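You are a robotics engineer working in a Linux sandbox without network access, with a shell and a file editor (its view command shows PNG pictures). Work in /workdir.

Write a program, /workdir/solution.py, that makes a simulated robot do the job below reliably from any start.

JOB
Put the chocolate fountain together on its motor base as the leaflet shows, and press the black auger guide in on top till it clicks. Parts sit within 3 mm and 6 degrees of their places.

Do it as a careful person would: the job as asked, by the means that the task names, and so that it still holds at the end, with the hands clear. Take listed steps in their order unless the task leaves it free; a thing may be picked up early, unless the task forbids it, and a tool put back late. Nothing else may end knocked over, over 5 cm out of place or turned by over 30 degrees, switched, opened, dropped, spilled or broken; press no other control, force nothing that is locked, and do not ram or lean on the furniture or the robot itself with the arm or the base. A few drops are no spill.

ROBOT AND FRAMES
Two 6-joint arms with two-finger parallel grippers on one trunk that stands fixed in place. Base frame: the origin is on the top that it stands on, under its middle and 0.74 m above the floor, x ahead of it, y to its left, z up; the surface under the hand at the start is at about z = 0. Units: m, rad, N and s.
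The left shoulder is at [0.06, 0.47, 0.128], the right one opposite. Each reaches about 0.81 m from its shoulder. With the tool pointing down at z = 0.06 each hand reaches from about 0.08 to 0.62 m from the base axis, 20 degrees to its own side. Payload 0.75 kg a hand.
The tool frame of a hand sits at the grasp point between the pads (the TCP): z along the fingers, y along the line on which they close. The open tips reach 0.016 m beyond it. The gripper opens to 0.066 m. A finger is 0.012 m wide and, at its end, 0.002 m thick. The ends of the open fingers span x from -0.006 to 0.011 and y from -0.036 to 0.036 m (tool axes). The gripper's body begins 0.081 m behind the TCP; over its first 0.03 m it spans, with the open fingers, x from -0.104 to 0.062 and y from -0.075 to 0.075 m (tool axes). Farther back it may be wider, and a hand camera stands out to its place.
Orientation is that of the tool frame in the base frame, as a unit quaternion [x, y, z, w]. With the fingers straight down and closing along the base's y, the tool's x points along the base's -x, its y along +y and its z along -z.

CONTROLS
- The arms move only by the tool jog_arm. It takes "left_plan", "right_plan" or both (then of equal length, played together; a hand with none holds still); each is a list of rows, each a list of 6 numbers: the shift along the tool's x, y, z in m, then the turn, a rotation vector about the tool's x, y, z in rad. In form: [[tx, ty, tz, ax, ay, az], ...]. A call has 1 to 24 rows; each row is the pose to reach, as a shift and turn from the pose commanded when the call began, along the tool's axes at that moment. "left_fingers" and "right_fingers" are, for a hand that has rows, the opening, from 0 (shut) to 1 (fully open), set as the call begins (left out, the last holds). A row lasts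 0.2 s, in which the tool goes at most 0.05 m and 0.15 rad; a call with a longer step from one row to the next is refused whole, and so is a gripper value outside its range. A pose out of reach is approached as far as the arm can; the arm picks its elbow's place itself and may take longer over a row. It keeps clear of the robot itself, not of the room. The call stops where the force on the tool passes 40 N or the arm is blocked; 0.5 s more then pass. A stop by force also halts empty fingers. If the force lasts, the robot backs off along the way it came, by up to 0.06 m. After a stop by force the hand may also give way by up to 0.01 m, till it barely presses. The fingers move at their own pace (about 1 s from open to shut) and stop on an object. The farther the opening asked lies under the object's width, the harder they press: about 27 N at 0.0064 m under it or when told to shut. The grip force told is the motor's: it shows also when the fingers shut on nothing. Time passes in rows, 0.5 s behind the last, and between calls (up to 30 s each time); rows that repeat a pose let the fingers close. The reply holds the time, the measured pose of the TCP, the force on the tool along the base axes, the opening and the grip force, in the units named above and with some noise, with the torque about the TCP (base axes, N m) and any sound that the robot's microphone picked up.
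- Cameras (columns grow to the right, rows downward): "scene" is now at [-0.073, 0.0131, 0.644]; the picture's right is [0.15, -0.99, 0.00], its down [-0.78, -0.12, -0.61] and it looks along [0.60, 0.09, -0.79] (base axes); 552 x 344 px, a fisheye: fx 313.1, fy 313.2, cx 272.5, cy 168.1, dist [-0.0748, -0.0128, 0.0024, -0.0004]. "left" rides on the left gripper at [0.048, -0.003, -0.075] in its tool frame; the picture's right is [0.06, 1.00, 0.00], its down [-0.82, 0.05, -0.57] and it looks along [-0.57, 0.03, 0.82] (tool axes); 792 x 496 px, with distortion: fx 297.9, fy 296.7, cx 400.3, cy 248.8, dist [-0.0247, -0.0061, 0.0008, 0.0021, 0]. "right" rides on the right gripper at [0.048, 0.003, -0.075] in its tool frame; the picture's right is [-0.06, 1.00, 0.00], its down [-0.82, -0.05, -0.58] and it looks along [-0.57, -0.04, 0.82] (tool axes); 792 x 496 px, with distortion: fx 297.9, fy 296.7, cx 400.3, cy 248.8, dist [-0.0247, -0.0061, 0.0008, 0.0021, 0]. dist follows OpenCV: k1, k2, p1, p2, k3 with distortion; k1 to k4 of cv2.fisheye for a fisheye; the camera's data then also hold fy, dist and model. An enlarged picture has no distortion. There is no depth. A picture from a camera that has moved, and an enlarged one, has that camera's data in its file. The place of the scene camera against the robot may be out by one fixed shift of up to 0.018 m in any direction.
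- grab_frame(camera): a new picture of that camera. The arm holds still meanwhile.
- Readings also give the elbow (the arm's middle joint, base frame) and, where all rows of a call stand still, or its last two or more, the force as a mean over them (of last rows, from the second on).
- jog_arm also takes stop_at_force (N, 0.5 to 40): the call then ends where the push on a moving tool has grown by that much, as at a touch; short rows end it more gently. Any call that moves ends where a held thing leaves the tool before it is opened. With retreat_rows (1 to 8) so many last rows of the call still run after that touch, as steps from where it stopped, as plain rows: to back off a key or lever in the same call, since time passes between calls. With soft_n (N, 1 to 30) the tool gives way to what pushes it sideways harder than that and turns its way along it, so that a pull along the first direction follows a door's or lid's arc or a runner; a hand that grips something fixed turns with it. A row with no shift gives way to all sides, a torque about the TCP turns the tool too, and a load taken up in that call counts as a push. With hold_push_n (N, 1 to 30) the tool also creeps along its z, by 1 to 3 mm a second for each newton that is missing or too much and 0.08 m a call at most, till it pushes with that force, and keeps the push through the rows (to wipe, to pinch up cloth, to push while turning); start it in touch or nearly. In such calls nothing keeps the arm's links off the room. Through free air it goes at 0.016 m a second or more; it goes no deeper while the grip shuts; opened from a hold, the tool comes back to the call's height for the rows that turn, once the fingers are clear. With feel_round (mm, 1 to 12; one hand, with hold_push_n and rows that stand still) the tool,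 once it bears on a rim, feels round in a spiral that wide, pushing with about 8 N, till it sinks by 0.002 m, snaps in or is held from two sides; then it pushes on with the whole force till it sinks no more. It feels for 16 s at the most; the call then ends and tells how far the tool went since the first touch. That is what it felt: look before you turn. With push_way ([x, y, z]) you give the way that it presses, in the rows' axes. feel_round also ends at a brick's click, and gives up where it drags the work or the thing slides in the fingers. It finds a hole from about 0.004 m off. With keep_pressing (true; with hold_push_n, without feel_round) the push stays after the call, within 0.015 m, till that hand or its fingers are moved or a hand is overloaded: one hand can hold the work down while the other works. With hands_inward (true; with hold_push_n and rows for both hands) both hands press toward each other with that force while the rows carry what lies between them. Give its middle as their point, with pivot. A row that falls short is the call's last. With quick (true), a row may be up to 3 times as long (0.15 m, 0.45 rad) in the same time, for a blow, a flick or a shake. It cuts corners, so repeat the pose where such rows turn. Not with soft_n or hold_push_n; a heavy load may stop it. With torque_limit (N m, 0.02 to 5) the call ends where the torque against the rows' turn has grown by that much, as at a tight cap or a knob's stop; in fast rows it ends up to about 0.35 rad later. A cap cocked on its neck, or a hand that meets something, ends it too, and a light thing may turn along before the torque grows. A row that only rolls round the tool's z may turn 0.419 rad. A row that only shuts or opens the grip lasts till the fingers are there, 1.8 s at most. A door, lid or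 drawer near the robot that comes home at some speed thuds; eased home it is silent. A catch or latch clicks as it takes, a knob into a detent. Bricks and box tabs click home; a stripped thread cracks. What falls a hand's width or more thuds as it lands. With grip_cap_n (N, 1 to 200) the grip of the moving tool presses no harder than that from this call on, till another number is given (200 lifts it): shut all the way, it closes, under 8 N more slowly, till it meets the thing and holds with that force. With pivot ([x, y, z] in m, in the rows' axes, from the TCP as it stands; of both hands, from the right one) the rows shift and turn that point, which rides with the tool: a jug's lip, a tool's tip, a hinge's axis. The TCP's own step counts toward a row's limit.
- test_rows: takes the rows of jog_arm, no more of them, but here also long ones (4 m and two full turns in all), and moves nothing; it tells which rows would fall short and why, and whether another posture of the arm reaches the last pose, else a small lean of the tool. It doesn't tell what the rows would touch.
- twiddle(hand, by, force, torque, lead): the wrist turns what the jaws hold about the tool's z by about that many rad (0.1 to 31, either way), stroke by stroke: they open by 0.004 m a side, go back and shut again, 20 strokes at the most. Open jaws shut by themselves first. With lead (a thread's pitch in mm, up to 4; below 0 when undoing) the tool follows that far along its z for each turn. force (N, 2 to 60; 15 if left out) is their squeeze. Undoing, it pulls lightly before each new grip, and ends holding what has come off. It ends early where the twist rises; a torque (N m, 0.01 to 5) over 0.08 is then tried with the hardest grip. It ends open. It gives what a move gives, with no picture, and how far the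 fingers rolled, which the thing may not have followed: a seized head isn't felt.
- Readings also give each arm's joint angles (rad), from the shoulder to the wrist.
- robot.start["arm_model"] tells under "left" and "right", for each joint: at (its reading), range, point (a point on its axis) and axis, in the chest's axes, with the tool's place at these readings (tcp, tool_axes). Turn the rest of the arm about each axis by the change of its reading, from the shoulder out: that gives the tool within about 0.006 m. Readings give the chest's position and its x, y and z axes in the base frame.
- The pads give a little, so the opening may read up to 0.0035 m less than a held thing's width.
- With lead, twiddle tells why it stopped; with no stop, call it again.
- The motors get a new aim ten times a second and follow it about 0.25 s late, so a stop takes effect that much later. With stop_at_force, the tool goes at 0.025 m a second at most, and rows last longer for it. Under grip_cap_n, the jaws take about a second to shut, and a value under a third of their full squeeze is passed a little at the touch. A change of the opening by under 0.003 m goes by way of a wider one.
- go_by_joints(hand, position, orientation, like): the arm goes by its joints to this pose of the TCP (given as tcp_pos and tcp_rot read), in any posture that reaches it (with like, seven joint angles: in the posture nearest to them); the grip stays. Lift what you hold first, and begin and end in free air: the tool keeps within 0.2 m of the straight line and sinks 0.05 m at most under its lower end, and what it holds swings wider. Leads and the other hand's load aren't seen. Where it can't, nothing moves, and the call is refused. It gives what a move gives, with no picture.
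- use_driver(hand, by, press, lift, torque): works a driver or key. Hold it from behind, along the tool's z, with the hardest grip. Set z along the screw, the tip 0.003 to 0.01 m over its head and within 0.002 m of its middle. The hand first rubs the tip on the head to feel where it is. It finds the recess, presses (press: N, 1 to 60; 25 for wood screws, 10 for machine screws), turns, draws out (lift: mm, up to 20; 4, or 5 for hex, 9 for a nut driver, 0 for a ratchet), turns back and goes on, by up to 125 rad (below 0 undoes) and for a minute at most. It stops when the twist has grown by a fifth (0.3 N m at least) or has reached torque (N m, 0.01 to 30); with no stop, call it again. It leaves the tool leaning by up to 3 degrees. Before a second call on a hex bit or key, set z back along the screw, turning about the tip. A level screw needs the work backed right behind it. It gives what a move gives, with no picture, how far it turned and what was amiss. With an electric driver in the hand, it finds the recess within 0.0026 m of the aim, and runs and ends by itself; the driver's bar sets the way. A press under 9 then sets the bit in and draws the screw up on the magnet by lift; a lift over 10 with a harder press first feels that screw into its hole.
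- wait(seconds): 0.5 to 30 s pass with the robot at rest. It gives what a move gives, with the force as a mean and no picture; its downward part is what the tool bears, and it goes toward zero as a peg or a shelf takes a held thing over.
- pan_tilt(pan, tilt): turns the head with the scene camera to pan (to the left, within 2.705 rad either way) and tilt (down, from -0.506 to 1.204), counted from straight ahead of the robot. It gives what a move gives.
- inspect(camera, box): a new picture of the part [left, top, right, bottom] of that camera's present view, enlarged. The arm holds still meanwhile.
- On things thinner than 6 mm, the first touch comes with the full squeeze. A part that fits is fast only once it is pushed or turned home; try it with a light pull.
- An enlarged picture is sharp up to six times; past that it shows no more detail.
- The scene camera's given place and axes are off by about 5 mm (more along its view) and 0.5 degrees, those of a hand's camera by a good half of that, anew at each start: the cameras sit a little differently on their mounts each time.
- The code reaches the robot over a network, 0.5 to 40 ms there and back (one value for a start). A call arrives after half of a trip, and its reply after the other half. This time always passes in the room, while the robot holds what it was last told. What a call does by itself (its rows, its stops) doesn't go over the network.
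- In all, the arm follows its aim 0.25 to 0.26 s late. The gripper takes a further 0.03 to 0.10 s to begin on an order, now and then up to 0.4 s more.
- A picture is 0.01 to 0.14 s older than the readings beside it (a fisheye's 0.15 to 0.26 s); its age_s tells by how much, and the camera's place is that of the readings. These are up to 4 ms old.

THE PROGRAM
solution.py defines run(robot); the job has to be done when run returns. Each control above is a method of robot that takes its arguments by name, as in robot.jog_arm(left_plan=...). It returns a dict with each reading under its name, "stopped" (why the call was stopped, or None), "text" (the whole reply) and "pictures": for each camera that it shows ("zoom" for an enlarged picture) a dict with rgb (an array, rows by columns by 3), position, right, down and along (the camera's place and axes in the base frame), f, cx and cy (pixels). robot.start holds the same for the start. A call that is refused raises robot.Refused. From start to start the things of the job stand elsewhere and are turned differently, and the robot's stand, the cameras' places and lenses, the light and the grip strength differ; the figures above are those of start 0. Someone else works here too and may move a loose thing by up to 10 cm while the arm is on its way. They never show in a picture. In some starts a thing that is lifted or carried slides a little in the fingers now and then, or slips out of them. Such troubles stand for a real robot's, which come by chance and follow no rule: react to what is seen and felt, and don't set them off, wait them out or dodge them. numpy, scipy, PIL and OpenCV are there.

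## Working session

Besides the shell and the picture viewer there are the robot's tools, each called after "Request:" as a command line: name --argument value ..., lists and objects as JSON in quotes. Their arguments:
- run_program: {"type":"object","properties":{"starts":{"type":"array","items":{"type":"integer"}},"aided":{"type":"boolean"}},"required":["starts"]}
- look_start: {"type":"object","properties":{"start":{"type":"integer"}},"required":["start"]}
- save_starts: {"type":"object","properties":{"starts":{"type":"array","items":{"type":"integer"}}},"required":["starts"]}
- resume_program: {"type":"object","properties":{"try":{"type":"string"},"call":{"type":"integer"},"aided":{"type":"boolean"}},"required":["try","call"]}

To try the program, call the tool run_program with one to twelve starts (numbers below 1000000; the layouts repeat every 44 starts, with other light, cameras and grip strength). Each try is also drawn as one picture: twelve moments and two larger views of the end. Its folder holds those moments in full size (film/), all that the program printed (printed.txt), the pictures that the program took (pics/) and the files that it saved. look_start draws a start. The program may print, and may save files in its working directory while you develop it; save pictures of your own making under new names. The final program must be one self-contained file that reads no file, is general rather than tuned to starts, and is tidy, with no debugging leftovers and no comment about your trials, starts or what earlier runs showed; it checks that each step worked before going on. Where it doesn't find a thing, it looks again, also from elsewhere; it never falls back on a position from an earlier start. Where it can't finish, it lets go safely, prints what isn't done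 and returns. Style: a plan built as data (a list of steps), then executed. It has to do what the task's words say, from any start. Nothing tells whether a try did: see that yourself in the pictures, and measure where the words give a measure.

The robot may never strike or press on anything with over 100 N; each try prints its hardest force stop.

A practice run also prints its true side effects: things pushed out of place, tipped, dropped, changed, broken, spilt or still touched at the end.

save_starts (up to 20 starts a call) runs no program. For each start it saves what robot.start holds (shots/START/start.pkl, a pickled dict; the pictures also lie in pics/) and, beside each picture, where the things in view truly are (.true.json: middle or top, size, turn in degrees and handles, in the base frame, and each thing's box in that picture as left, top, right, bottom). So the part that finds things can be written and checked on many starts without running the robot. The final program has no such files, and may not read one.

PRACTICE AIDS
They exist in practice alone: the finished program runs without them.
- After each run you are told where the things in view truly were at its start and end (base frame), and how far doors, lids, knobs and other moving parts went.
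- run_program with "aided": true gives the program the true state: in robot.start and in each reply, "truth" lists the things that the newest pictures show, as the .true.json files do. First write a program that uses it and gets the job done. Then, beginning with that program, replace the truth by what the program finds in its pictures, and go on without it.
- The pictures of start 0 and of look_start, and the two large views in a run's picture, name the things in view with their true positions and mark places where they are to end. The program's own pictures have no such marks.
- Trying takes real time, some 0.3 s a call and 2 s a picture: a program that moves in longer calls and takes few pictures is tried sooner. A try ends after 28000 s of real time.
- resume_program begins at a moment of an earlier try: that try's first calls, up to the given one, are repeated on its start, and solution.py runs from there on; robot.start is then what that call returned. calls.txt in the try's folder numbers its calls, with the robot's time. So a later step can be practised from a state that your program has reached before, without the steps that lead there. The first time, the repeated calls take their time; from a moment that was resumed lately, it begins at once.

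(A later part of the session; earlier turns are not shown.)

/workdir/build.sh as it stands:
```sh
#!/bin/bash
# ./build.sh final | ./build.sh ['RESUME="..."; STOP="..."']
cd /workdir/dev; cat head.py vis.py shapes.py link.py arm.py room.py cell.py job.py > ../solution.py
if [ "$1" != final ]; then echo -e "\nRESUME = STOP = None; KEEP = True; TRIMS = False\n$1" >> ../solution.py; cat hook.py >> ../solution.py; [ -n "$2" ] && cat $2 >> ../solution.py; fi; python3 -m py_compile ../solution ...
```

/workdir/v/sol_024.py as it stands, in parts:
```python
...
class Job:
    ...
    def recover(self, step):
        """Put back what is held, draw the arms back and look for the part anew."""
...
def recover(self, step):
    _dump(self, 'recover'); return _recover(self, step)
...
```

Request:
run_program --starts '[14]' --aided true

```text
start 14: the program ran to its end; ended at 72 s after 75 calls; force stops 0; side effects: none; picture: runs/023_start14/film.png
truly, at the start (base frame, m): fountain motor base middle [0.344, 0.176, 0.046], turned 5.0 degrees; fountain basin middle [0.385, 0.395, 0.021], turned -87.0 degrees; auger middle [0.209, 0.365, 0.083], turned -107.0 degrees; fountain column middle [0.137, 0.136, 0.074], turned -56.0 degrees; large tier middle [0.347, -0.247, 0.017], turned -71.0 degrees; medium tier middle [0.368, -0.003, 0.017], turned -118.0 degrees; small tier middle [0.103, -0.267, 0.017], turned 3.0 degrees; crown middle [0.125, -0.062, 0.011], turned 77.0 degrees; auger guide middle [0.246, 0.006, 0.017], turned -67.0 degrees; leaflet middle [0.569, 0.06, 0.133], turned -90.0 degrees; auger stand middle [0.209, 0.365, 0.015], turned -107.0 degrees; purple tea tin middle [0.295, -0.39, 0.03], turned -65.0 degrees; green tea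 tin middle [0.385, -0.39, 0.03], turned -92.0 degrees; red tea tin middle [0.295, -0.475, 0.03], turned -74.0 degrees; yellow tea tin middle [0.385, -0.475, 0.03], turned -101.0 degrees
truly, at the end (base frame, m): fountain motor base middle [0.344, 0.176, 0.046], turned 5.0 degrees; fountain basin middle [0.344, 0.175, 0.083], turned -121.0 degrees; auger middle [0.209, 0.365, 0.083], turned -107.0 degrees; fountain column middle [0.137, 0.136, 0.074], turned -56.0 degrees; large tier middle [0.347, -0.247, 0.017], turned -71.0 degrees; medium tier middle [0.368, -0.003, 0.017], turned -118.0 degrees; small tier middle [0.103, -0.267, 0.017], turned 3.0 degrees; crown middle [0.125, -0.062, 0.011], turned 77.0 degrees; auger guide middle [0.246, 0.006, 0.017], turned -67.0 degrees; auger stand middle [0.209, 0.365, 0.015], turned -107.0 degrees; purple tea tin middle [0.295, -0.39, 0.03], turned -65.0 degrees; green tea tin middle [0.385, -0.39, 0.03], turned -92.0 degrees; red tea tin middle [0.295, -0.475, 0.03], turned -74.0 degrees; yellow tea tin middle [0.385, -0.475, 0.03], turned -101.0 degrees; tea scoop middle [0.195, -0.48, 0.009], turned -90.0 degrees; blue tea tin middle [0.295, -0.56, 0.03], turned -83.0 degrees
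```

```bash
cd /workdir; tail -12 runs/023_start14/dbg.txt | cut -c1-230
```

```text
c58   left bring miss [2.1 0.7 -0.3 4.2 -1.5] F [0.7 0.4 -0.5] gap [62.6]
c59   left land miss [-0.7 -0.1 -0.9 3.6 -0.4] F [0.7 0.1 1.0] gap [62.6]
c63 #24 sight basin score 0.65 n997 moved [0.6 0.2 -0.6 -7.6 -3.7] sd [0.5 1.0 0.7] SEAT [1.0 0.3 34.1 -11.1 -2.6] ERR [-0.0 0.6 -0.9] tilt 0 A [-0.4 -0.1 0.3] [-0.3 0.7 -0.6] no
c65   aim_at press moved [-0.1 -0.1 0.0] F [-1.3 2.3 5.7] [0.4 -0.1 -2.8] dt 0.7
c65   press (7, 3.6)  F [0.4 -0.1 -2.8] gap [62.6] z 83.4
c69 #26 sight basin score 0.65 n1005 moved [-0.1 -0.9 -0.1 5.4 2.6] sd [0.4 0.8 0.7] SEAT [0.4 -0.4 -1.1 -6.6 0.4] ERR [0.4 0.7 -1.1] tilt 0 A [-0.4 -0.2 0.2] [-0.3 -0.2 -0.1] no
c70   fingers 0.066 gap [66.0]
c71   left rise miss [0.1 2.2 -4.5 10.1 3.0] F [-0.1 0.4 -3.5] gap [66.0]
c72   left travel miss [0.9 1.4 0.3 -9.3 5.6] F [3.8 -0.5 3.1] gap [66.0]
c75 #27 inspect basin score 0.54 n1303 moved [-0.2 -0.3 0.7 4.4 -3.9] SEAT [0.2 -0.7 -0.4 -2.2 -3.5] ERR [0.1 0.3 -0.4] tilt 0 A [-0.3 -0.1 0.6] [-0.5 -0.6 0.0]
c75 ===== auger state_75 real 107s cpu 9s {'left': '[13 -3 8 -35 -21 -17]', 'right': '[-20 -3 -8 86 -11 10]'}
c75 END real 107s
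```

```bash
cd /workdir; ./build.sh ''; cp solution.py v/sol_024.py
```

```text
(no output)
```

Request:
run_program --starts '[14,11,25,6,10,19,9,12]' --aided true

```text
start 14: the program ran to its end; ended at 585 s after 533 calls; force stops 0; side effects: none; picture: runs/024_start14/film.png
truly, at the start (base frame, m): fountain motor base middle [0.344, 0.176, 0.046], turned 5.0 degrees; fountain basin middle [0.385, 0.395, 0.021], turned -87.0 degrees; auger middle [0.209, 0.365, 0.083], turned -107.0 degrees; fountain column middle [0.137, 0.136, 0.074], turned -56.0 degrees; large tier middle [0.347, -0.247, 0.017], turned -71.0 degrees; medium tier middle [0.368, -0.003, 0.017], turned -118.0 degrees; small tier middle [0.103, -0.267, 0.017], turned 3.0 degrees; crown middle [0.125, -0.062, 0.011], turned 77.0 degrees; auger guide middle [0.246, 0.006, 0.017], turned -67.0 degrees; leaflet middle [0.569, 0.06, 0.133], turned -90.0 degrees; auger stand middle [0.209, 0.365, 0.015], turned -107.0 degrees; purple tea tin middle [0.295, -0.39, 0.03], turned -65.0 degrees; green tea tin middle [0.385, -0.39, 0.03], turned -92.0 degrees; red tea tin middle [0.295, -0.475, 0.03], turned -74.0 degrees; yellow tea tin middle [0.385, -0.475, 0.03], turned -101.0 degrees
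truly, at the end (base frame, m): fountain motor base middle [0.344, 0.176, 0.046], turned 5.0 degrees; fountain basin middle [0.344, 0.175, 0.083], turned -122.0 degrees; auger middle [0.344, 0.176, 0.145], turned -90.0 degrees; fountain column middle [0.345, 0.175, 0.14], turned -24.0 degrees; large tier middle [0.345, 0.175, 0.124], turned -28.0 degrees; medium tier middle [0.344, 0.175, 0.15], turned -106.0 degrees; small tier middle [0.345, 0.175, 0.176], turned 22.0 degrees; crown middle [0.344, 0.175, 0.211], turned 117.0 degrees; auger guide middle [0.345, 0.175, 0.223], turned -29.0 degrees; purple tea tin middle [0.295, -0.39, 0.03], turned -65.0 degrees; green tea tin middle [0.385, -0.39, 0.03], turned -92.0 degrees; auger stand middle [0.209, 0.367, 0.015], turned -107.0 degrees; red tea tin middle [0.295, -0.475, 0.03], turned -74.0 degrees; yellow tea tin middle [0.385, -0.475, 0.03], turned -101.0 degrees; tea scoop middle [0.195, -0.48, 0.009], turned -90.0 degrees; blue tea tin middle [0.295, -0.56, 0.03], turned -83.0 degrees

start 11: the program ran to its end; ended at 143 s after 144 calls; force stops 0; side effects: none; picture: runs/024_start11/film.png
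truly, at the start (base frame, m): fountain motor base middle [0.329, 0.114, 0.046], turned -89.0 degrees; fountain basin middle [0.394, 0.386, 0.021], turned -98.0 degrees; auger middle [0.152, 0.309, 0.083], turned -75.0 degrees; fountain column middle [0.462, 0.204, 0.074], turned 148.0 degrees; large tier middle [0.41, -0.195, 0.017], turned 10.0 degrees; medium tier middle [0.359, -0.026, 0.017], turned -86.0 degrees; small tier middle [0.19, -0.284, 0.017], turned -7.0 degrees; crown middle [0.152, -0.057, 0.011], turned 2.0 degrees; auger guide middle [0.222, -0.034, 0.017], turned -57.0 degrees; leaflet middle [0.619, 0.11, 0.133], turned -90.0 degrees; purple tea tin middle [0.345, -0.34, 0.03], turned -65.0 degrees; auger stand middle [0.152, 0.309, 0.015], turned -75.0 degrees; green tea tin middle [0.435, -0.34, 0.03], turned -92.0 degrees; red tea tin middle [0.345, -0.425, 0.03], turned -74.0 degrees; tea scoop middle [0.245, -0.43, 0.009], turned -90.0 degrees; yellow tea tin middle [0.435, -0.425, 0.03], turned -101.0 degrees
truly, at the end (base frame, m): fountain motor base middle [0.329, 0.114, 0.046], turned -89.0 degrees; fountain basin middle [0.329, 0.114, 0.083], turned -135.0 degrees; auger middle [0.329, 0.114, 0.145], turned -52.0 degrees; fountain column middle [0.462, 0.204, 0.074], turned 148.0 degrees; large tier middle [0.41, -0.195, 0.017], turned 10.0 degrees; medium tier middle [0.359, -0.026, 0.017], turned -86.0 degrees; small tier middle [0.19, -0.284, 0.017], turned -7.0 degrees; crown middle [0.152, -0.057, 0.011], turned 2.0 degrees; auger guide middle [0.222, -0.034, 0.017], turned -57.0 degrees; purple tea tin middle [0.345, -0.34, 0.03], turned -65.0 degrees; red tea tin middle [0.345, -0.425, 0.03], turned -74.0 degrees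; green tea tin middle [0.435, -0.34, 0.03], turned -92.0 degrees; yellow tea tin middle [0.435, -0.425, 0.03], turned -101.0 degrees; tea scoop middle [0.245, -0.43, 0.009], turned -90.0 degrees; blue tea tin middle [0.345, -0.51, 0.03], turned -83.0 degrees; auger stand middle [0.151, 0.309, 0.015], turned -75.0 degrees
EXC

start 25: the program ran to its end; ended at 590 s after 510 calls; force stops 0; side effects: none; picture: runs/024_start25/film.png
truly, at the start (base frame, m): fountain motor base middle [0.238, 0.17, 0.046], turned -174.0 degrees; fountain basin middle [0.386, 0.44, 0.021], turned -176.0 degrees; auger middle [0.216, 0.389, 0.083], turned -94.0 degrees; fountain column middle [0.1, 0.267, 0.074], turned -77.0 degrees; large tier middle [0.434, -0.196, 0.017], turned 89.0 degrees; medium tier middle [0.379, -0.029, 0.017], turned -93.0 degrees; small tier middle [0.212, -0.15, 0.017], turned -56.0 degrees; crown middle [0.433, 0.107, 0.011], turned -119.0 degrees; auger guide middle [0.357, 0.081, 0.017], turned -167.0 degrees; auger stand middle [0.216, 0.389, 0.015], turned -94.0 degrees; leaflet middle [0.619, 0.11, 0.133], turned -90.0 degrees; purple tea tin middle [0.345, -0.34, 0.03], turned -65.0 degrees; green tea tin middle [0.435, -0.34, 0.03], turned -92.0 degrees
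truly, at the end (base frame, m): fountain motor base middle [0.238, 0.17, 0.046], turned -174.0 degrees; fountain basin middle [0.238, 0.17, 0.083], turned 122.0 degrees; auger middle [0.238, 0.17, 0.145], turned -88.0 degrees; fountain column middle [0.238, 0.17, 0.14], turned 45.0 degrees; large tier middle [0.238, 0.171, 0.124], turned -142.0 degrees; medium tier middle [0.239, 0.17, 0.15], turned -107.0 degrees; small tier middle [0.239, 0.17, 0.176], turned -83.0 degrees; crown middle [0.239, 0.171, 0.211], turned -150.0 degrees; auger guide middle [0.238, 0.17, 0.223], turned -178.0 degrees; auger stand middle [0.216, 0.39, 0.015], turned -94.0 degrees; purple tea tin middle [0.345, -0.34, 0.03], turned -65.0 degrees; red tea tin middle [0.345, -0.425, 0.03], turned -74.0 degrees; green tea tin middle [0.435, -0.34, 0.03], turned -92.0 degrees; tea scoop middle [0.245, -0.43, 0.009], turned -90.0 degrees; yellow tea tin middle [0.435, -0.425, 0.03], turned -101.0 degrees; blue tea tin middle [0.345, -0.51, 0.03], turned -83.0 degrees
the basin isn't where it was

start 6: the program ran to its end; ended at 588 s after 533 calls; force stops 0; side effects: none; picture: runs/024_start6/film.png
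truly, at the start (base frame, m): fountain motor base middle [0.21, 0.09, 0.046], turned 107.0 degrees; fountain basin middle [0.344, 0.31, 0.021], turned -85.0 degrees; auger middle [0.132, 0.34, 0.083], turned -82.0 degrees; fountain column middle [0.04, 0.215, 0.074], turned 64.0 degrees; large tier middle [0.374, -0.194, 0.017], turned -3.0 degrees; medium tier middle [0.388, -0.035, 0.017], turned -97.0 degrees; small tier middle [0.042, -0.127, 0.017], turned 19.0 degrees; crown middle [0.212, -0.099, 0.011], turned -73.0 degrees; auger guide middle [0.186, 0.246, 0.017], turned -85.0 degrees; leaflet middle [0.567, 0.111, 0.133], turned -90.0 degrees; auger stand middle [0.132, 0.34, 0.015], turned -82.0 degrees; purple tea tin middle [0.295, -0.34, 0.03], turned -65.0 degrees; green tea tin middle [0.385, -0.34, 0.03], turned -92.0 degrees; red tea tin middle [0.295, -0.425, 0.03], turned -74.0 degrees
truly, at the end (base frame, m): fountain motor base middle [0.21, 0.09, 0.046], turned 107.0 degrees; fountain basin middle [0.21, 0.09, 0.083], turned -125.0 degrees; auger middle [0.21, 0.09, 0.145], turned -53.0 degrees; fountain column middle [0.21, 0.089, 0.14], turned 58.0 degrees; large tier middle [0.21, 0.089, 0.124], turned 32.0 degrees; medium tier middle [0.21, 0.088, 0.15], turned -105.0 degrees; small tier middle [0.21, 0.089, 0.176], turned 43.0 degrees; crown middle [0.21, 0.089, 0.211], turned -81.0 degrees; auger guide middle [0.21, 0.089, 0.223], turned -33.0 degrees; purple tea tin middle [0.295, -0.34, 0.03], turned -65.0 degrees; red tea tin middle [0.295, -0.425, 0.03], turned -74.0 degrees; green tea tin middle [0.385, -0.34, 0.03], turned -92.0 degrees; yellow tea tin middle [0.385, -0.425, 0.03], turned -101.0 degrees; auger stand middle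 [0.133, 0.339, 0.015], turned -82.0 degrees; tea scoop middle [0.195, -0.43, 0.009], turned -90.0 degrees; blue tea tin middle [0.295, -0.51, 0.03], turned -83.0 degrees

start 10: the program ran to its end; ended at 334 s after 276 calls; force stops 1, the hardest at 52 N; side effects: cf large is still touched; picture: runs/024_start10/film.png
truly, at the start (base frame, m): fountain motor base middle [0.274, 0.168, 0.046], turned 104.0 degrees; fountain basin middle [0.333, 0.434, 0.021], turned -3.0 degrees; auger middle [0.155, 0.361, 0.083], turned -111.0 degrees; fountain column middle [0.062, 0.303, 0.074], turned 54.0 degrees; large tier middle [0.366, -0.239, 0.017], turned -170.0 degrees; medium tier middle [0.363, -0.015, 0.017], turned -95.0 degrees; small tier middle [0.167, -0.264, 0.017], turned -115.0 degrees; crown middle [0.213, 0.017, 0.011], turned -166.0 degrees; auger guide middle [0.133, 0.163, 0.017], turned 94.0 degrees; leaflet middle [0.569, 0.06, 0.133], turned -90.0 degrees; auger stand middle [0.155, 0.361, 0.015], turned -111.0 degrees; green tea tin middle [0.385, -0.39, 0.03], turned -92.0 degrees; purple tea tin middle [0.295, -0.39, 0.03], turned -65.0 degrees
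truly, at the end (base frame, m): fountain motor base middle [0.274, 0.168, 0.046], turned 104.0 degrees; fountain basin middle [0.275, 0.168, 0.083], turned -48.0 degrees; fountain column middle [0.274, 0.168, 0.14], turned -145.0 degrees; large tier middle [0.326, -0.224, 0.017], turned 87.0 degrees; medium tier middle [0.363, -0.015, 0.017], turned -95.0 degrees; small tier middle [0.167, -0.264, 0.017], turned -115.0 degrees; crown middle [0.213, 0.017, 0.011], turned -166.0 degrees; auger guide middle [0.133, 0.163, 0.017], turned 94.0 degrees; purple tea tin middle [0.295, -0.39, 0.03], turned -65.0 degrees; green tea tin middle [0.385, -0.39, 0.03], turned -92.0 degrees; red tea tin middle [0.295, -0.475, 0.03], turned -74.0 degrees; yellow tea tin middle [0.385, -0.475, 0.03], turned -101.0 degrees; tea scoop middle [0.195, -0.48, 0.009], turned -90.0 degrees; auger stand middle [0.154, 0.362, 0.015], turned -111.0 degrees; blue tea tin middle [0.295, -0.56, 0.03], turned -83.0 degrees; black tea tin middle [0.385, -0.56, 0.03], turned -110.0 degrees
the left arm was stopped: stopped in row 10 (left hand): the held thing left the tool; the commanded pose is now the measured one
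it found no way there; nothing moved
something is in the right hand's way
something is in the right hand's way
it found no way there; nothing moved

start 19: the program ran to its end; ended at 620 s after 533 calls; force stops 0; side effects: none; picture: runs/024_start19/film.png
truly, at the start (base frame, m): fountain motor base middle [0.3, 0.08, 0.046], turned -76.0 degrees; fountain basin middle [0.337, 0.335, 0.021], turned -95.0 degrees; auger middle [0.153, 0.289, 0.083], turned -106.0 degrees; fountain column middle [0.048, 0.331, 0.074], turned 13.0 degrees; large tier middle [0.42, -0.247, 0.017], turned -95.0 degrees; medium tier middle [0.365, -0.085, 0.017], turned -88.0 degrees; small tier middle [0.236, -0.237, 0.017], turned 9.0 degrees; crown middle [0.233, -0.064, 0.011], turned -99.0 degrees; auger guide middle [0.157, -0.025, 0.017], turned -28.0 degrees; yellow tea tin middle [0.385, -0.475, 0.03], turned -101.0 degrees; green tea tin middle [0.385, -0.39, 0.03], turned -92.0 degrees; black tea tin middle [0.385, -0.56, 0.03], turned -110.0 degrees; red tea tin middle [0.295, -0.475, 0.03], turned -74.0 degrees; purple tea tin middle [0.295, -0.39, 0.03], turned -65.0 degrees; blue tea tin middle [0.295, -0.56, 0.03], turned -83.0 degrees; leaflet middle [0.569, 0.06, 0.133], turned -90.0 degrees
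truly, at the end (base frame, m): fountain motor base middle [0.3, 0.08, 0.046], turned -76.0 degrees; fountain basin middle [0.3, 0.08, 0.083], turned -130.0 degrees; auger middle [0.3, 0.079, 0.145], turned -57.0 degrees; fountain column middle [0.3, 0.079, 0.14], turned -97.0 degrees; large tier middle [0.3, 0.079, 0.124], turned -63.0 degrees; medium tier middle [0.3, 0.08, 0.15], turned -78.0 degrees; small tier middle [0.301, 0.08, 0.176], turned 21.0 degrees; crown middle [0.3, 0.079, 0.211], turned -178.0 degrees; auger guide middle [0.3, 0.079, 0.223], turned 35.0 degrees; purple tea tin middle [0.295, -0.39, 0.03], turned -65.0 degrees; green tea tin middle [0.385, -0.39, 0.03], turned -92.0 degrees; red tea tin middle [0.295, -0.475, 0.03], turned -74.0 degrees; yellow tea tin middle [0.385, -0.475, 0.03], turned -101.0 degrees; auger stand middle [0.153, 0.289, 0.015], turned -106.0 degrees; tea scoop middle [0.195, -0.48, 0.009], turned -90.0 degrees; blue tea tin middle [0.295, -0.56, 0.03], turned -83.0 degrees

start 9: the program ran to its end; ended at 550 s after 501 calls; force stops 0; side effects: none; picture: runs/024_start9/film.png
truly, at the start (base frame, m): fountain motor base middle [0.168, 0.032, 0.046], turned -96.0 degrees; fountain basin middle [0.348, 0.282, 0.021], turned -91.0 degrees; auger middle [0.126, 0.325, 0.083], turned -60.0 degrees; fountain column middle [0.175, 0.203, 0.074], turned -7.0 degrees; large tier middle [0.457, -0.244, 0.017], turned 178.0 degrees; medium tier middle [0.373, 0.016, 0.017], turned -104.0 degrees; small tier middle [0.101, -0.153, 0.017], turned 99.0 degrees; crown middle [0.265, -0.182, 0.011], turned 152.0 degrees; auger guide middle [0.389, 0.135, 0.017], turned 74.0 degrees; leaflet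 middle [0.569, 0.06, 0.133], turned -90.0 degrees; auger stand middle [0.126, 0.325, 0.015], turned -60.0 degrees; purple tea tin middle [0.295, -0.39, 0.03], turned -65.0 degrees; green tea tin middle [0.385, -0.39, 0.03], turned -92.0 degrees
truly, at the end (base frame, m): fountain motor base middle [0.168, 0.032, 0.046], turned -96.0 degrees; fountain basin middle [0.168, 0.033, 0.083], turned -118.0 degrees; fountain column middle [0.168, 0.032, 0.14], turned 4.0 degrees; large tier middle [0.169, 0.032, 0.124], turned -150.0 degrees; medium tier middle [0.169, 0.032, 0.15], turned -124.0 degrees; small tier middle [0.168, 0.032, 0.176], turned 109.0 degrees; crown middle [0.169, 0.032, 0.211], turned -169.0 degrees; auger guide middle [0.168, 0.032, 0.223], turned 14.0 degrees; purple tea tin middle [0.295, -0.39, 0.03], turned -65.0 degrees; green tea tin middle [0.385, -0.39, 0.03], turned -92.0 degrees; red tea tin middle [0.295, -0.475, 0.03], turned -74.0 degrees; yellow tea tin middle [0.385, -0.475, 0.03], turned -101.0 degrees; auger stand middle [0.125, 0.324, 0.015], turned -60.0 degrees; tea scoop middle [0.195, -0.48, 0.009], turned -90.0 degrees; blue tea tin middle [0.295, -0.56, 0.03], turned -83.0 degrees; black tea tin middle [0.385, -0.56, 0.03], turned -110.0 degrees

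start 12: the program ran to its end; ended at 608 s after 533 calls; force stops 0; side effects: none; picture: runs/024_start12/film.png
truly, at the start (base frame, m): fountain motor base middle [0.233, -0.016, 0.046], turned -10.0 degrees; fountain basin middle [0.403, 0.274, 0.021], turned -89.0 degrees; auger middle [0.182, 0.271, 0.083], turned -63.0 degrees; fountain column middle [0.375, 0.006, 0.074], turned -159.0 degrees; large tier middle [0.442, -0.31, 0.017], turned -87.0 degrees; medium tier middle [0.421, -0.145, 0.017], turned -90.0 degrees; small tier middle [0.3, -0.275, 0.017], turned -80.0 degrees; crown middle [0.124, -0.199, 0.011], turned -11.0 degrees; auger guide middle [0.374, 0.094, 0.017], turned -153.0 degrees; leaflet middle [0.619, 0.01, 0.133], turned -90.0 degrees; auger stand middle [0.182, 0.271, 0.015], turned -63.0 degrees; purple tea tin middle [0.345, -0.44, 0.03], turned -65.0 degrees; green tea tin middle [0.435, -0.44, 0.03], turned -92.0 degrees; red tea tin middle [0.345, -0.525, 0.03], turned -74.0 degrees; tea scoop middle [0.245, -0.53, 0.009], turned -90.0 degrees; yellow tea tin middle [0.435, -0.525, 0.03], turned -101.0 degrees
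truly, at the end (base frame, m): fountain motor base middle [0.233, -0.016, 0.046], turned -10.0 degrees; fountain basin middle [0.233, -0.016, 0.083], turned -130.0 degrees; auger middle [0.234, -0.016, 0.145], turned 3.0 degrees; fountain column middle [0.233, -0.015, 0.14], turned -126.0 degrees; large tier middle [0.233, -0.015, 0.124], turned -50.0 degrees; medium tier middle [0.233, -0.015, 0.15], turned -64.0 degrees; small tier middle [0.233, -0.015, 0.176], turned -20.0 degrees; crown middle [0.233, -0.015, 0.211], turned 11.0 degrees; auger guide middle [0.233, -0.015, 0.223], turned -159.0 degrees; purple tea tin middle [0.345, -0.44, 0.03], turned -65.0 degrees; green tea tin middle [0.435, -0.44, 0.03], turned -92.0 degrees; auger stand middle [0.182, 0.271, 0.015], turned -63.0 degrees; red tea tin middle [0.345, -0.525, 0.03], turned -74.0 degrees; tea scoop middle [0.245, -0.53, 0.009], turned -90.0 degrees; yellow tea tin middle [0.435, -0.525, 0.03], turned -101.0 degrees; blue tea tin middle [0.345, -0.61, 0.03], turned -83.0 degrees
```

```bash
cd /workdir; ./sum.py 024 | cut -c1-260
```

```text
024_start10 basin L p0 0.64  | recov  p0 1.00  | basin L p1 0.60 1.1/-0.3/5 | auger L p1 0.64 0.6/0.1/3 | colum L p3 0.57 0.4/-0.2/4 | large R p0 0.70  | recov  p0 1.00  | recov  p0 1.00  | recov  p0 1.00 
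      c43 STOPPED jog_arm stopped in row 10 (left hand): the held thing left the tool
      c44 TROUBLE the left arm was stopped: stopped in row 10 (left hand): the held thing left the tool; the commanded pose is now the measured one
      c254 TROUBLE it found no way there; nothing moved
      c261 TROUBLE something is in the right hand's way
      c270 TROUBLE something is in the right hand's way
      c274 STOPPED jog_arm stopped in row 12 (right hand): the force on the tool passed its limit at 52 N (the readings are from after the stop)
      c274 TROUBLE it found no way there; nothing moved
      c274 END real 601s
024_start11 basin L p1 0.53 1.0/-0.5/5 | auger L p1 0.57 0.7/0.3/2 | colum  p0 1.00 
      c144 Traceback (most recent call last): / line 1576, in run / line 1456, in run / line 1556, in fit_part / line 1409, in fit_part / line 1523, in new / line 1204, in choose / KeyError: 'column' / 
      c144 TROUBLE EXC
      c144 END real 270s
024_start12 basin L p1 0.61 0.6/-0.8/8 | auger L p1 0.54 0.6/0.2/2 | colum R p3 0.64 1.5/-0.3/5 | large R p2 0.68 0.8/0.0/4 | mediu R p1 0.77 0.6/0.1/6 | small R p1 0.75 0.7/0.1/6 | crown R p1 0.66 0.4/-0.1/3 | guide L p1 0.50 0.3/0.2/1
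      c302 MOVED fountain column [0.234, -0.016, 0.14] [0.23, -0.018, 0.141] tilt 3
      c525 TEXT heard: snap
      c533 END real 1210s
024_start14 basin L p1 0.54 0.6/-0.3/2 | auger L p1 0.63 0.0/0.2/1 | colum L p3 0.55 1.1/-0.5/4 | large RL p1 0.71 0.5/0.2/5 | mediu L p1 0.73 0.6/0.2/2 | small L p3f1 0.67 0.3/0.2/3 | crown L p1 0.69 0.5/-0.1/6 | guide L p1 0.59 0.1/0.3/11
      c525 TEXT heard: snap
      c533 END real 1144s
024_start19 basin L p1 0.60 0.8/-0.5/7 | auger L p1 0.63 0.4/0.2/2 | colum L p3 0.52 0.6/-0.2/1 | large R p2 0.69 0.3/-0.3/0 | mediu R p1 0.72 0.3/0.2/0 | small L p2f1 0.65 0.3/0.1/2 | crown L p1 0.66 0.0/-0.2/6 | guide L p1 0.56 0.1/0.2/8
      c437 MOVED crown [0.233, -0.064, 0.011] [0.233, -0.06, 0.011] tilt 0
      c525 TEXT heard: snap
      c533 END real 1176s
024_start25 basin L p0 0.12  | recov  p0 1.00  | basin L p1 0.59 0.3/-0.5/7 | auger L p1 0.57 0.4/0.1/3 | colum L p3 0.63 0.7/-0.3/3 | large R p2f1 0.70 0.6/-0.7/1 | mediu L p1 0.69 0.6/0.1/2 | small L p1 0.72 0.3/0.2/3 | crown L p1 0.62 0.2/-0.2/6 | guide L p
      c30 MOVED fountain basin [0.386, 0.44, 0.021] [0.437, 0.482, 0.021] tilt 0
      c35 TROUBLE the basin isn't where it was
      c502 TEXT heard: snap
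      c510 END real 1106s
024_start6 basin L p1 0.51 1.3/-0.3/5 | auger L p1 0.51 0.6/0.2/2 | colum R p3 0.52 0.8/-0.2/6 | large R p2 0.52 0.7/-0.2/1 | mediu L p2 0.68 0.5/0.1/1 | small L p1 0.68 0.2/0.2/3 | crown L p1 0.60 0.2/-0.2/8 | guide L p1 0.50 0.1/0.3/6
      c100 MOVED auger [0.132, 0.34, 0.083] [0.131, 0.336, 0.083] tilt 3
      c525 TEXT heard: snap
      c533 END real 1195s
024_start9 basin L p1 0.60 0.3/-0.2/6 | auger L p1 0.55 0.1/0.3/2 | colum R p3 0.52 0.7/-0.3/3 | large R p1 0.55 0.2/-0.1/6 | mediu L p2 0.70 0.3/0.1/3 | small L p1 0.74 0.4/0.1/2 | crown R p1 0.60 0.2/-0.1/2 | guide L p1 0.49 0.4/0.3/3
      c493 TEXT heard: snap
      c501 END real 1076s
```

```bash
cd /workdir
sed -n '/c4[0-9] /p' runs/024_start10/dbg.txt | cut -c1-170 | head -12;  sed -n '/===== large/,$p' runs/024_start10/dbg.txt | cut -c1-190 | grep -v train_on | head -50; grep -h "bear\|heard" runs/024_start12/dbg.txt runs/024_start6/dbg.txt runs/024_start19/dbg.txt | cut -c1-100
```

```text
c41 #18 look_before_grip basin score 0.64 n360 moved [-1.1 -0.7 0.1 1.0 -0.2]
c42   fingers 0.0 gap [63.6]
c43 STOPPED jog_arm stopped in row 10 (left hand): the held thing left the tool
c44   aim_at play moved [-0.3 -0.2 -0.1] F [1.1 0.8 -0.3] [-2.8 1.3 -1.9] dt 0.8
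c44 TROUBLE the left arm was stopped: stopped in row 10 (left hand): the held thing left the tool; the commanded pose is now the measured one
c44 ===== recover state_44 real 79s cpu 7s {'left': '[-6 7 1 -18 -2 -4]', 'right': '[-6 -1 -2 -3 3 19]'}
c46   left travel miss [0.9 0.7 -0.1 -0.2 1.7] F [-4.2 -1.2 -3.2] gap [0.0]
c47   fingers 0.066 gap [65.5]
c48 #19 confirm basin score 0.68 n647 moved [1.6 1.7 0.5 -2.0 4.7]
c48 ===== basin state_48 real 87s cpu 7s {'left': '[-6 7 1 -18 -2 -4]', 'right': '[-6 -1 -2 -3 3 19]'}
c49 #20 follow_tower Stack score 0.74 n379 moved [0.0 0.1 -0.1 3.0 -3.5]
c49 move basin 0.44 left [-0.14 -0.26 2.29 0.00 0.97 0.00] [-0.95 0.00 1.86 0.00 1.14 -0.00] [80 60]
c233 ===== large tier state_233 real 474s cpu 26s {'left': '[2 -1 -4 6 17 -67]', 'right': '[-5 -1 -2 -3 2 17]'}
c234 #75 follow_tower Stack score 0.63 n711 moved [0.2 -0.3 -0.1 0.2 1.2]
c234 move large tier 1.62 right [0.79 -0.13 2.45 1.67 -0.32 -1.38] [1.23 0.65 0.64 0.00 1.02 -0.00] [60 139]
c238   right travel miss [0.0 -2.9 -4.7 -4.1 1.8] F [1.2 -0.6 3.0] gap [65.9]
c239   aim_at gauge moved [-0.5 -0.9 -3.1] F [1.2 -0.6 3.0] [1.1 0.8 2.3] dt 0.7
c241   gauge 3 [1.0 8.1 8.2 1.0 1.0 1.0] q [0.81 -0.13 2.45 1.70 -0.33 -1.40] lead [-3.4 -11.5 -5.7 -14.1 5.7 4.4]
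c242   creep [0.6 0.6 1.0] [-0.1 -0.1 -0.2]
c243 #78 look_before_grip large tier score 0.74 n249 moved [-5.9 -3.9 0.5 -7.8 3.4]
c244   right bring miss [0.9 1.1 1.3 -2.7 -6.9] F [1.2 -1.2 2.2] gap [65.9]
c246 #79 look_before_grip large tier score 0.76 n244 moved [0.7 0.7 0.3 2.0 -1.8]
c247   right pick miss [0.1 0.7 -0.2 3.0 -2.4] F [-0.1 0.1 2.8] gap [65.9]
c249 #80 look_before_grip large tier score 0.70 n231 moved [0.2 -0.3 0.0 0.1 1.7]
c250   fingers 0.0 gap [56.2]
c251   right pick miss [1.3 -2.0 1.1 3.2 -5.6] F [0.0 0.4 -4.5] gap [56.2]
c253 #81 check_grip large tier score 0.73 n216 moved [-0.2 -1.0 -1.0 -4.0 7.0]
c254   right travel miss [-82.8 281.1 71.5 -142.7 289.9] F [-0.1 -0.9 -1.5] gap [56.2]
c254 TROUBLE it found no way there; nothing moved
c254 ===== recover state_254 real 518s cpu 28s {'left': '[3 -0 1 -7 4 -64]', 'right': '[-2 3 -6 -7 7 20]'}
c256   right recover miss [-51.5 204.9 16.5 398.5 139.8] F [5.3 3.7 -0.1] gap [56.2]
c257   right travel miss [-31.3 -8.4 22.5 500.4 101.9] F [-3.1 -4.9 -0.6] gap [56.2]
c258   right bring miss [22.6 38.5 -24.9 221.5 -50.2] F [4.4 4.9 -4.1] gap [56.2]
c260   right land miss [35.3 52.4 -7.7 209.0 -79.2] F [-3.5 -5.8 -1.0] gap [56.2]
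c261   right land miss [38.1 56.2 -13.3 129.1 -64.7] F [-2.1 -5.2 -0.4] gap [56.2]
c261 TROUBLE something is in the right hand's way
c261 ===== recover state_261 real 552s cpu 28s {'left': '[3 -0 1 -7 4 -64]', 'right': '[-2 3 -6 -7 7 20]'}
c263   right recover miss [-9.5 19.9 -17.2 -103.0 102.6] F [2.9 5.5 -1.7] gap [56.2]
c264   right travel miss [102.5 99.9 -80.2 869.0 -234.6] F [3.4 4.6 -1.8] gap [56.2]
c265   right bring miss [102.3 104.9 -113.8 155.1 5.7] F [-1.2 -6.0 -1.1] gap [56.2]
c268   right land miss [101.7 -9.6 0.3 109.7 -225.3] F [-2.8 -6.6 0.7] gap [56.2]
c270   right land miss [81.7 -32.5 0.6 -53.0 -158.1] F [-5.8 -6.4 7.0] gap [56.2]
c270 TROUBLE something is in the right hand's way
c270 ===== recover state_270 real 586s cpu 29s {'left': '[3 -0 1 -7 4 -64]', 'right': '[-2 3 -6 -7 7 20]'}
c272   right recover miss [-20.8 27.2 8.6 -91.7 86.9] F [4.3 8.5 -1.5] gap [56.2]
c273   right travel miss [117.2 -38.2 -4.4 636.0 -922.9] F [4.3 7.1 -2.1] gap [56.2]
c274 STOPPED jog_arm stopped in row 12 (right hand): the force on the tool passed its limit at 52 N (the readings are from after the stop)
c274 TROUBLE it found no way there; nothing moved
c274 END real 601s
c525 TEXT heard: snap
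c525   bear F [-3.3 6.6 13.1] pads [235.0 -15.7 229.1] gap [16.6]
c525 TEXT heard: snap
c525   bear F [0.4 -2.2 14.1] pads [217.6 95.8 227.8] gap [16.5]
c525 TEXT heard: snap
c525   bear F [1.5 -1.1 15.8] pads [296.3 79.1 231.8] gap [16.5]
```

```bash
cd /workdir; ls; ls dev; wc -l dev/*.py; cat build.sh
```

```text
__pycache__
build.sh
dev
last.sh
mont.py
pics
rng.py
runs
shots
solution.py
start0
sum.py
v
allposes.pkl
arm.py
arm0.py
bundle.py
cell.py
data.py
e1.py
e2.py
e3.py
e4.py
ed.py
exp_lib.py
feas.py
fits8.pkl
fuse.py
fuse2.py
head.py
hook.py
job.py
lib.py
link.py
meas0.py
meas1.py
poses.pkl
room.py
shapes.py
t1.py
t2.py
tools.py
tune.py
vis.py
vis_old.py
x_gbj.py
x_k.py
x_rep.py
   203 dev/arm.py
    81 dev/arm0.py
    44 dev/bundle.py
   227 dev/cell.py
    14 dev/data.py
    13 dev/e1.py
    26 dev/e2.py
    83 dev/e3.py
    67 dev/e4.py
     4 dev/ed.py
    35 dev/exp_lib.py
    31 dev/feas.py
    42 dev/fuse.py
    27 dev/fuse2.py
     8 dev/head.py
   115 dev/hook.py
   356 dev/job.py
     3 dev/lib.py
    84 dev/link.py
    35 dev/meas0.py
    18 dev/meas1.py
   119 dev/room.py
    42 dev/shapes.py
    36 dev/t1.py
    12 dev/t2.py
    17 dev/tools.py
    26 dev/tune.py
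   422 dev/vis.py
   230 dev/vis_old.py
    41 dev/x_gbj.py
    24 dev/x_k.py
    20 dev/x_rep.py
  2505 total
#!/bin/bash
# ./build.sh final | ./build.sh ['RESUME="..."; STOP="..."']
cd /workdir/dev; cat head.py vis.py shapes.py link.py arm.py room.py cell.py job.py > ../solution.py
if [ "$1" != final ]; then echo -e "\nRESUME = STOP = None; KEEP = True; TRIMS = False\n$1" >> ../solution.py; cat hook.py >> ../solution.py; [ -n "$2" ] && cat $2 >> ../solution.py; fi; python3 -m py_compile ../solution.py
```

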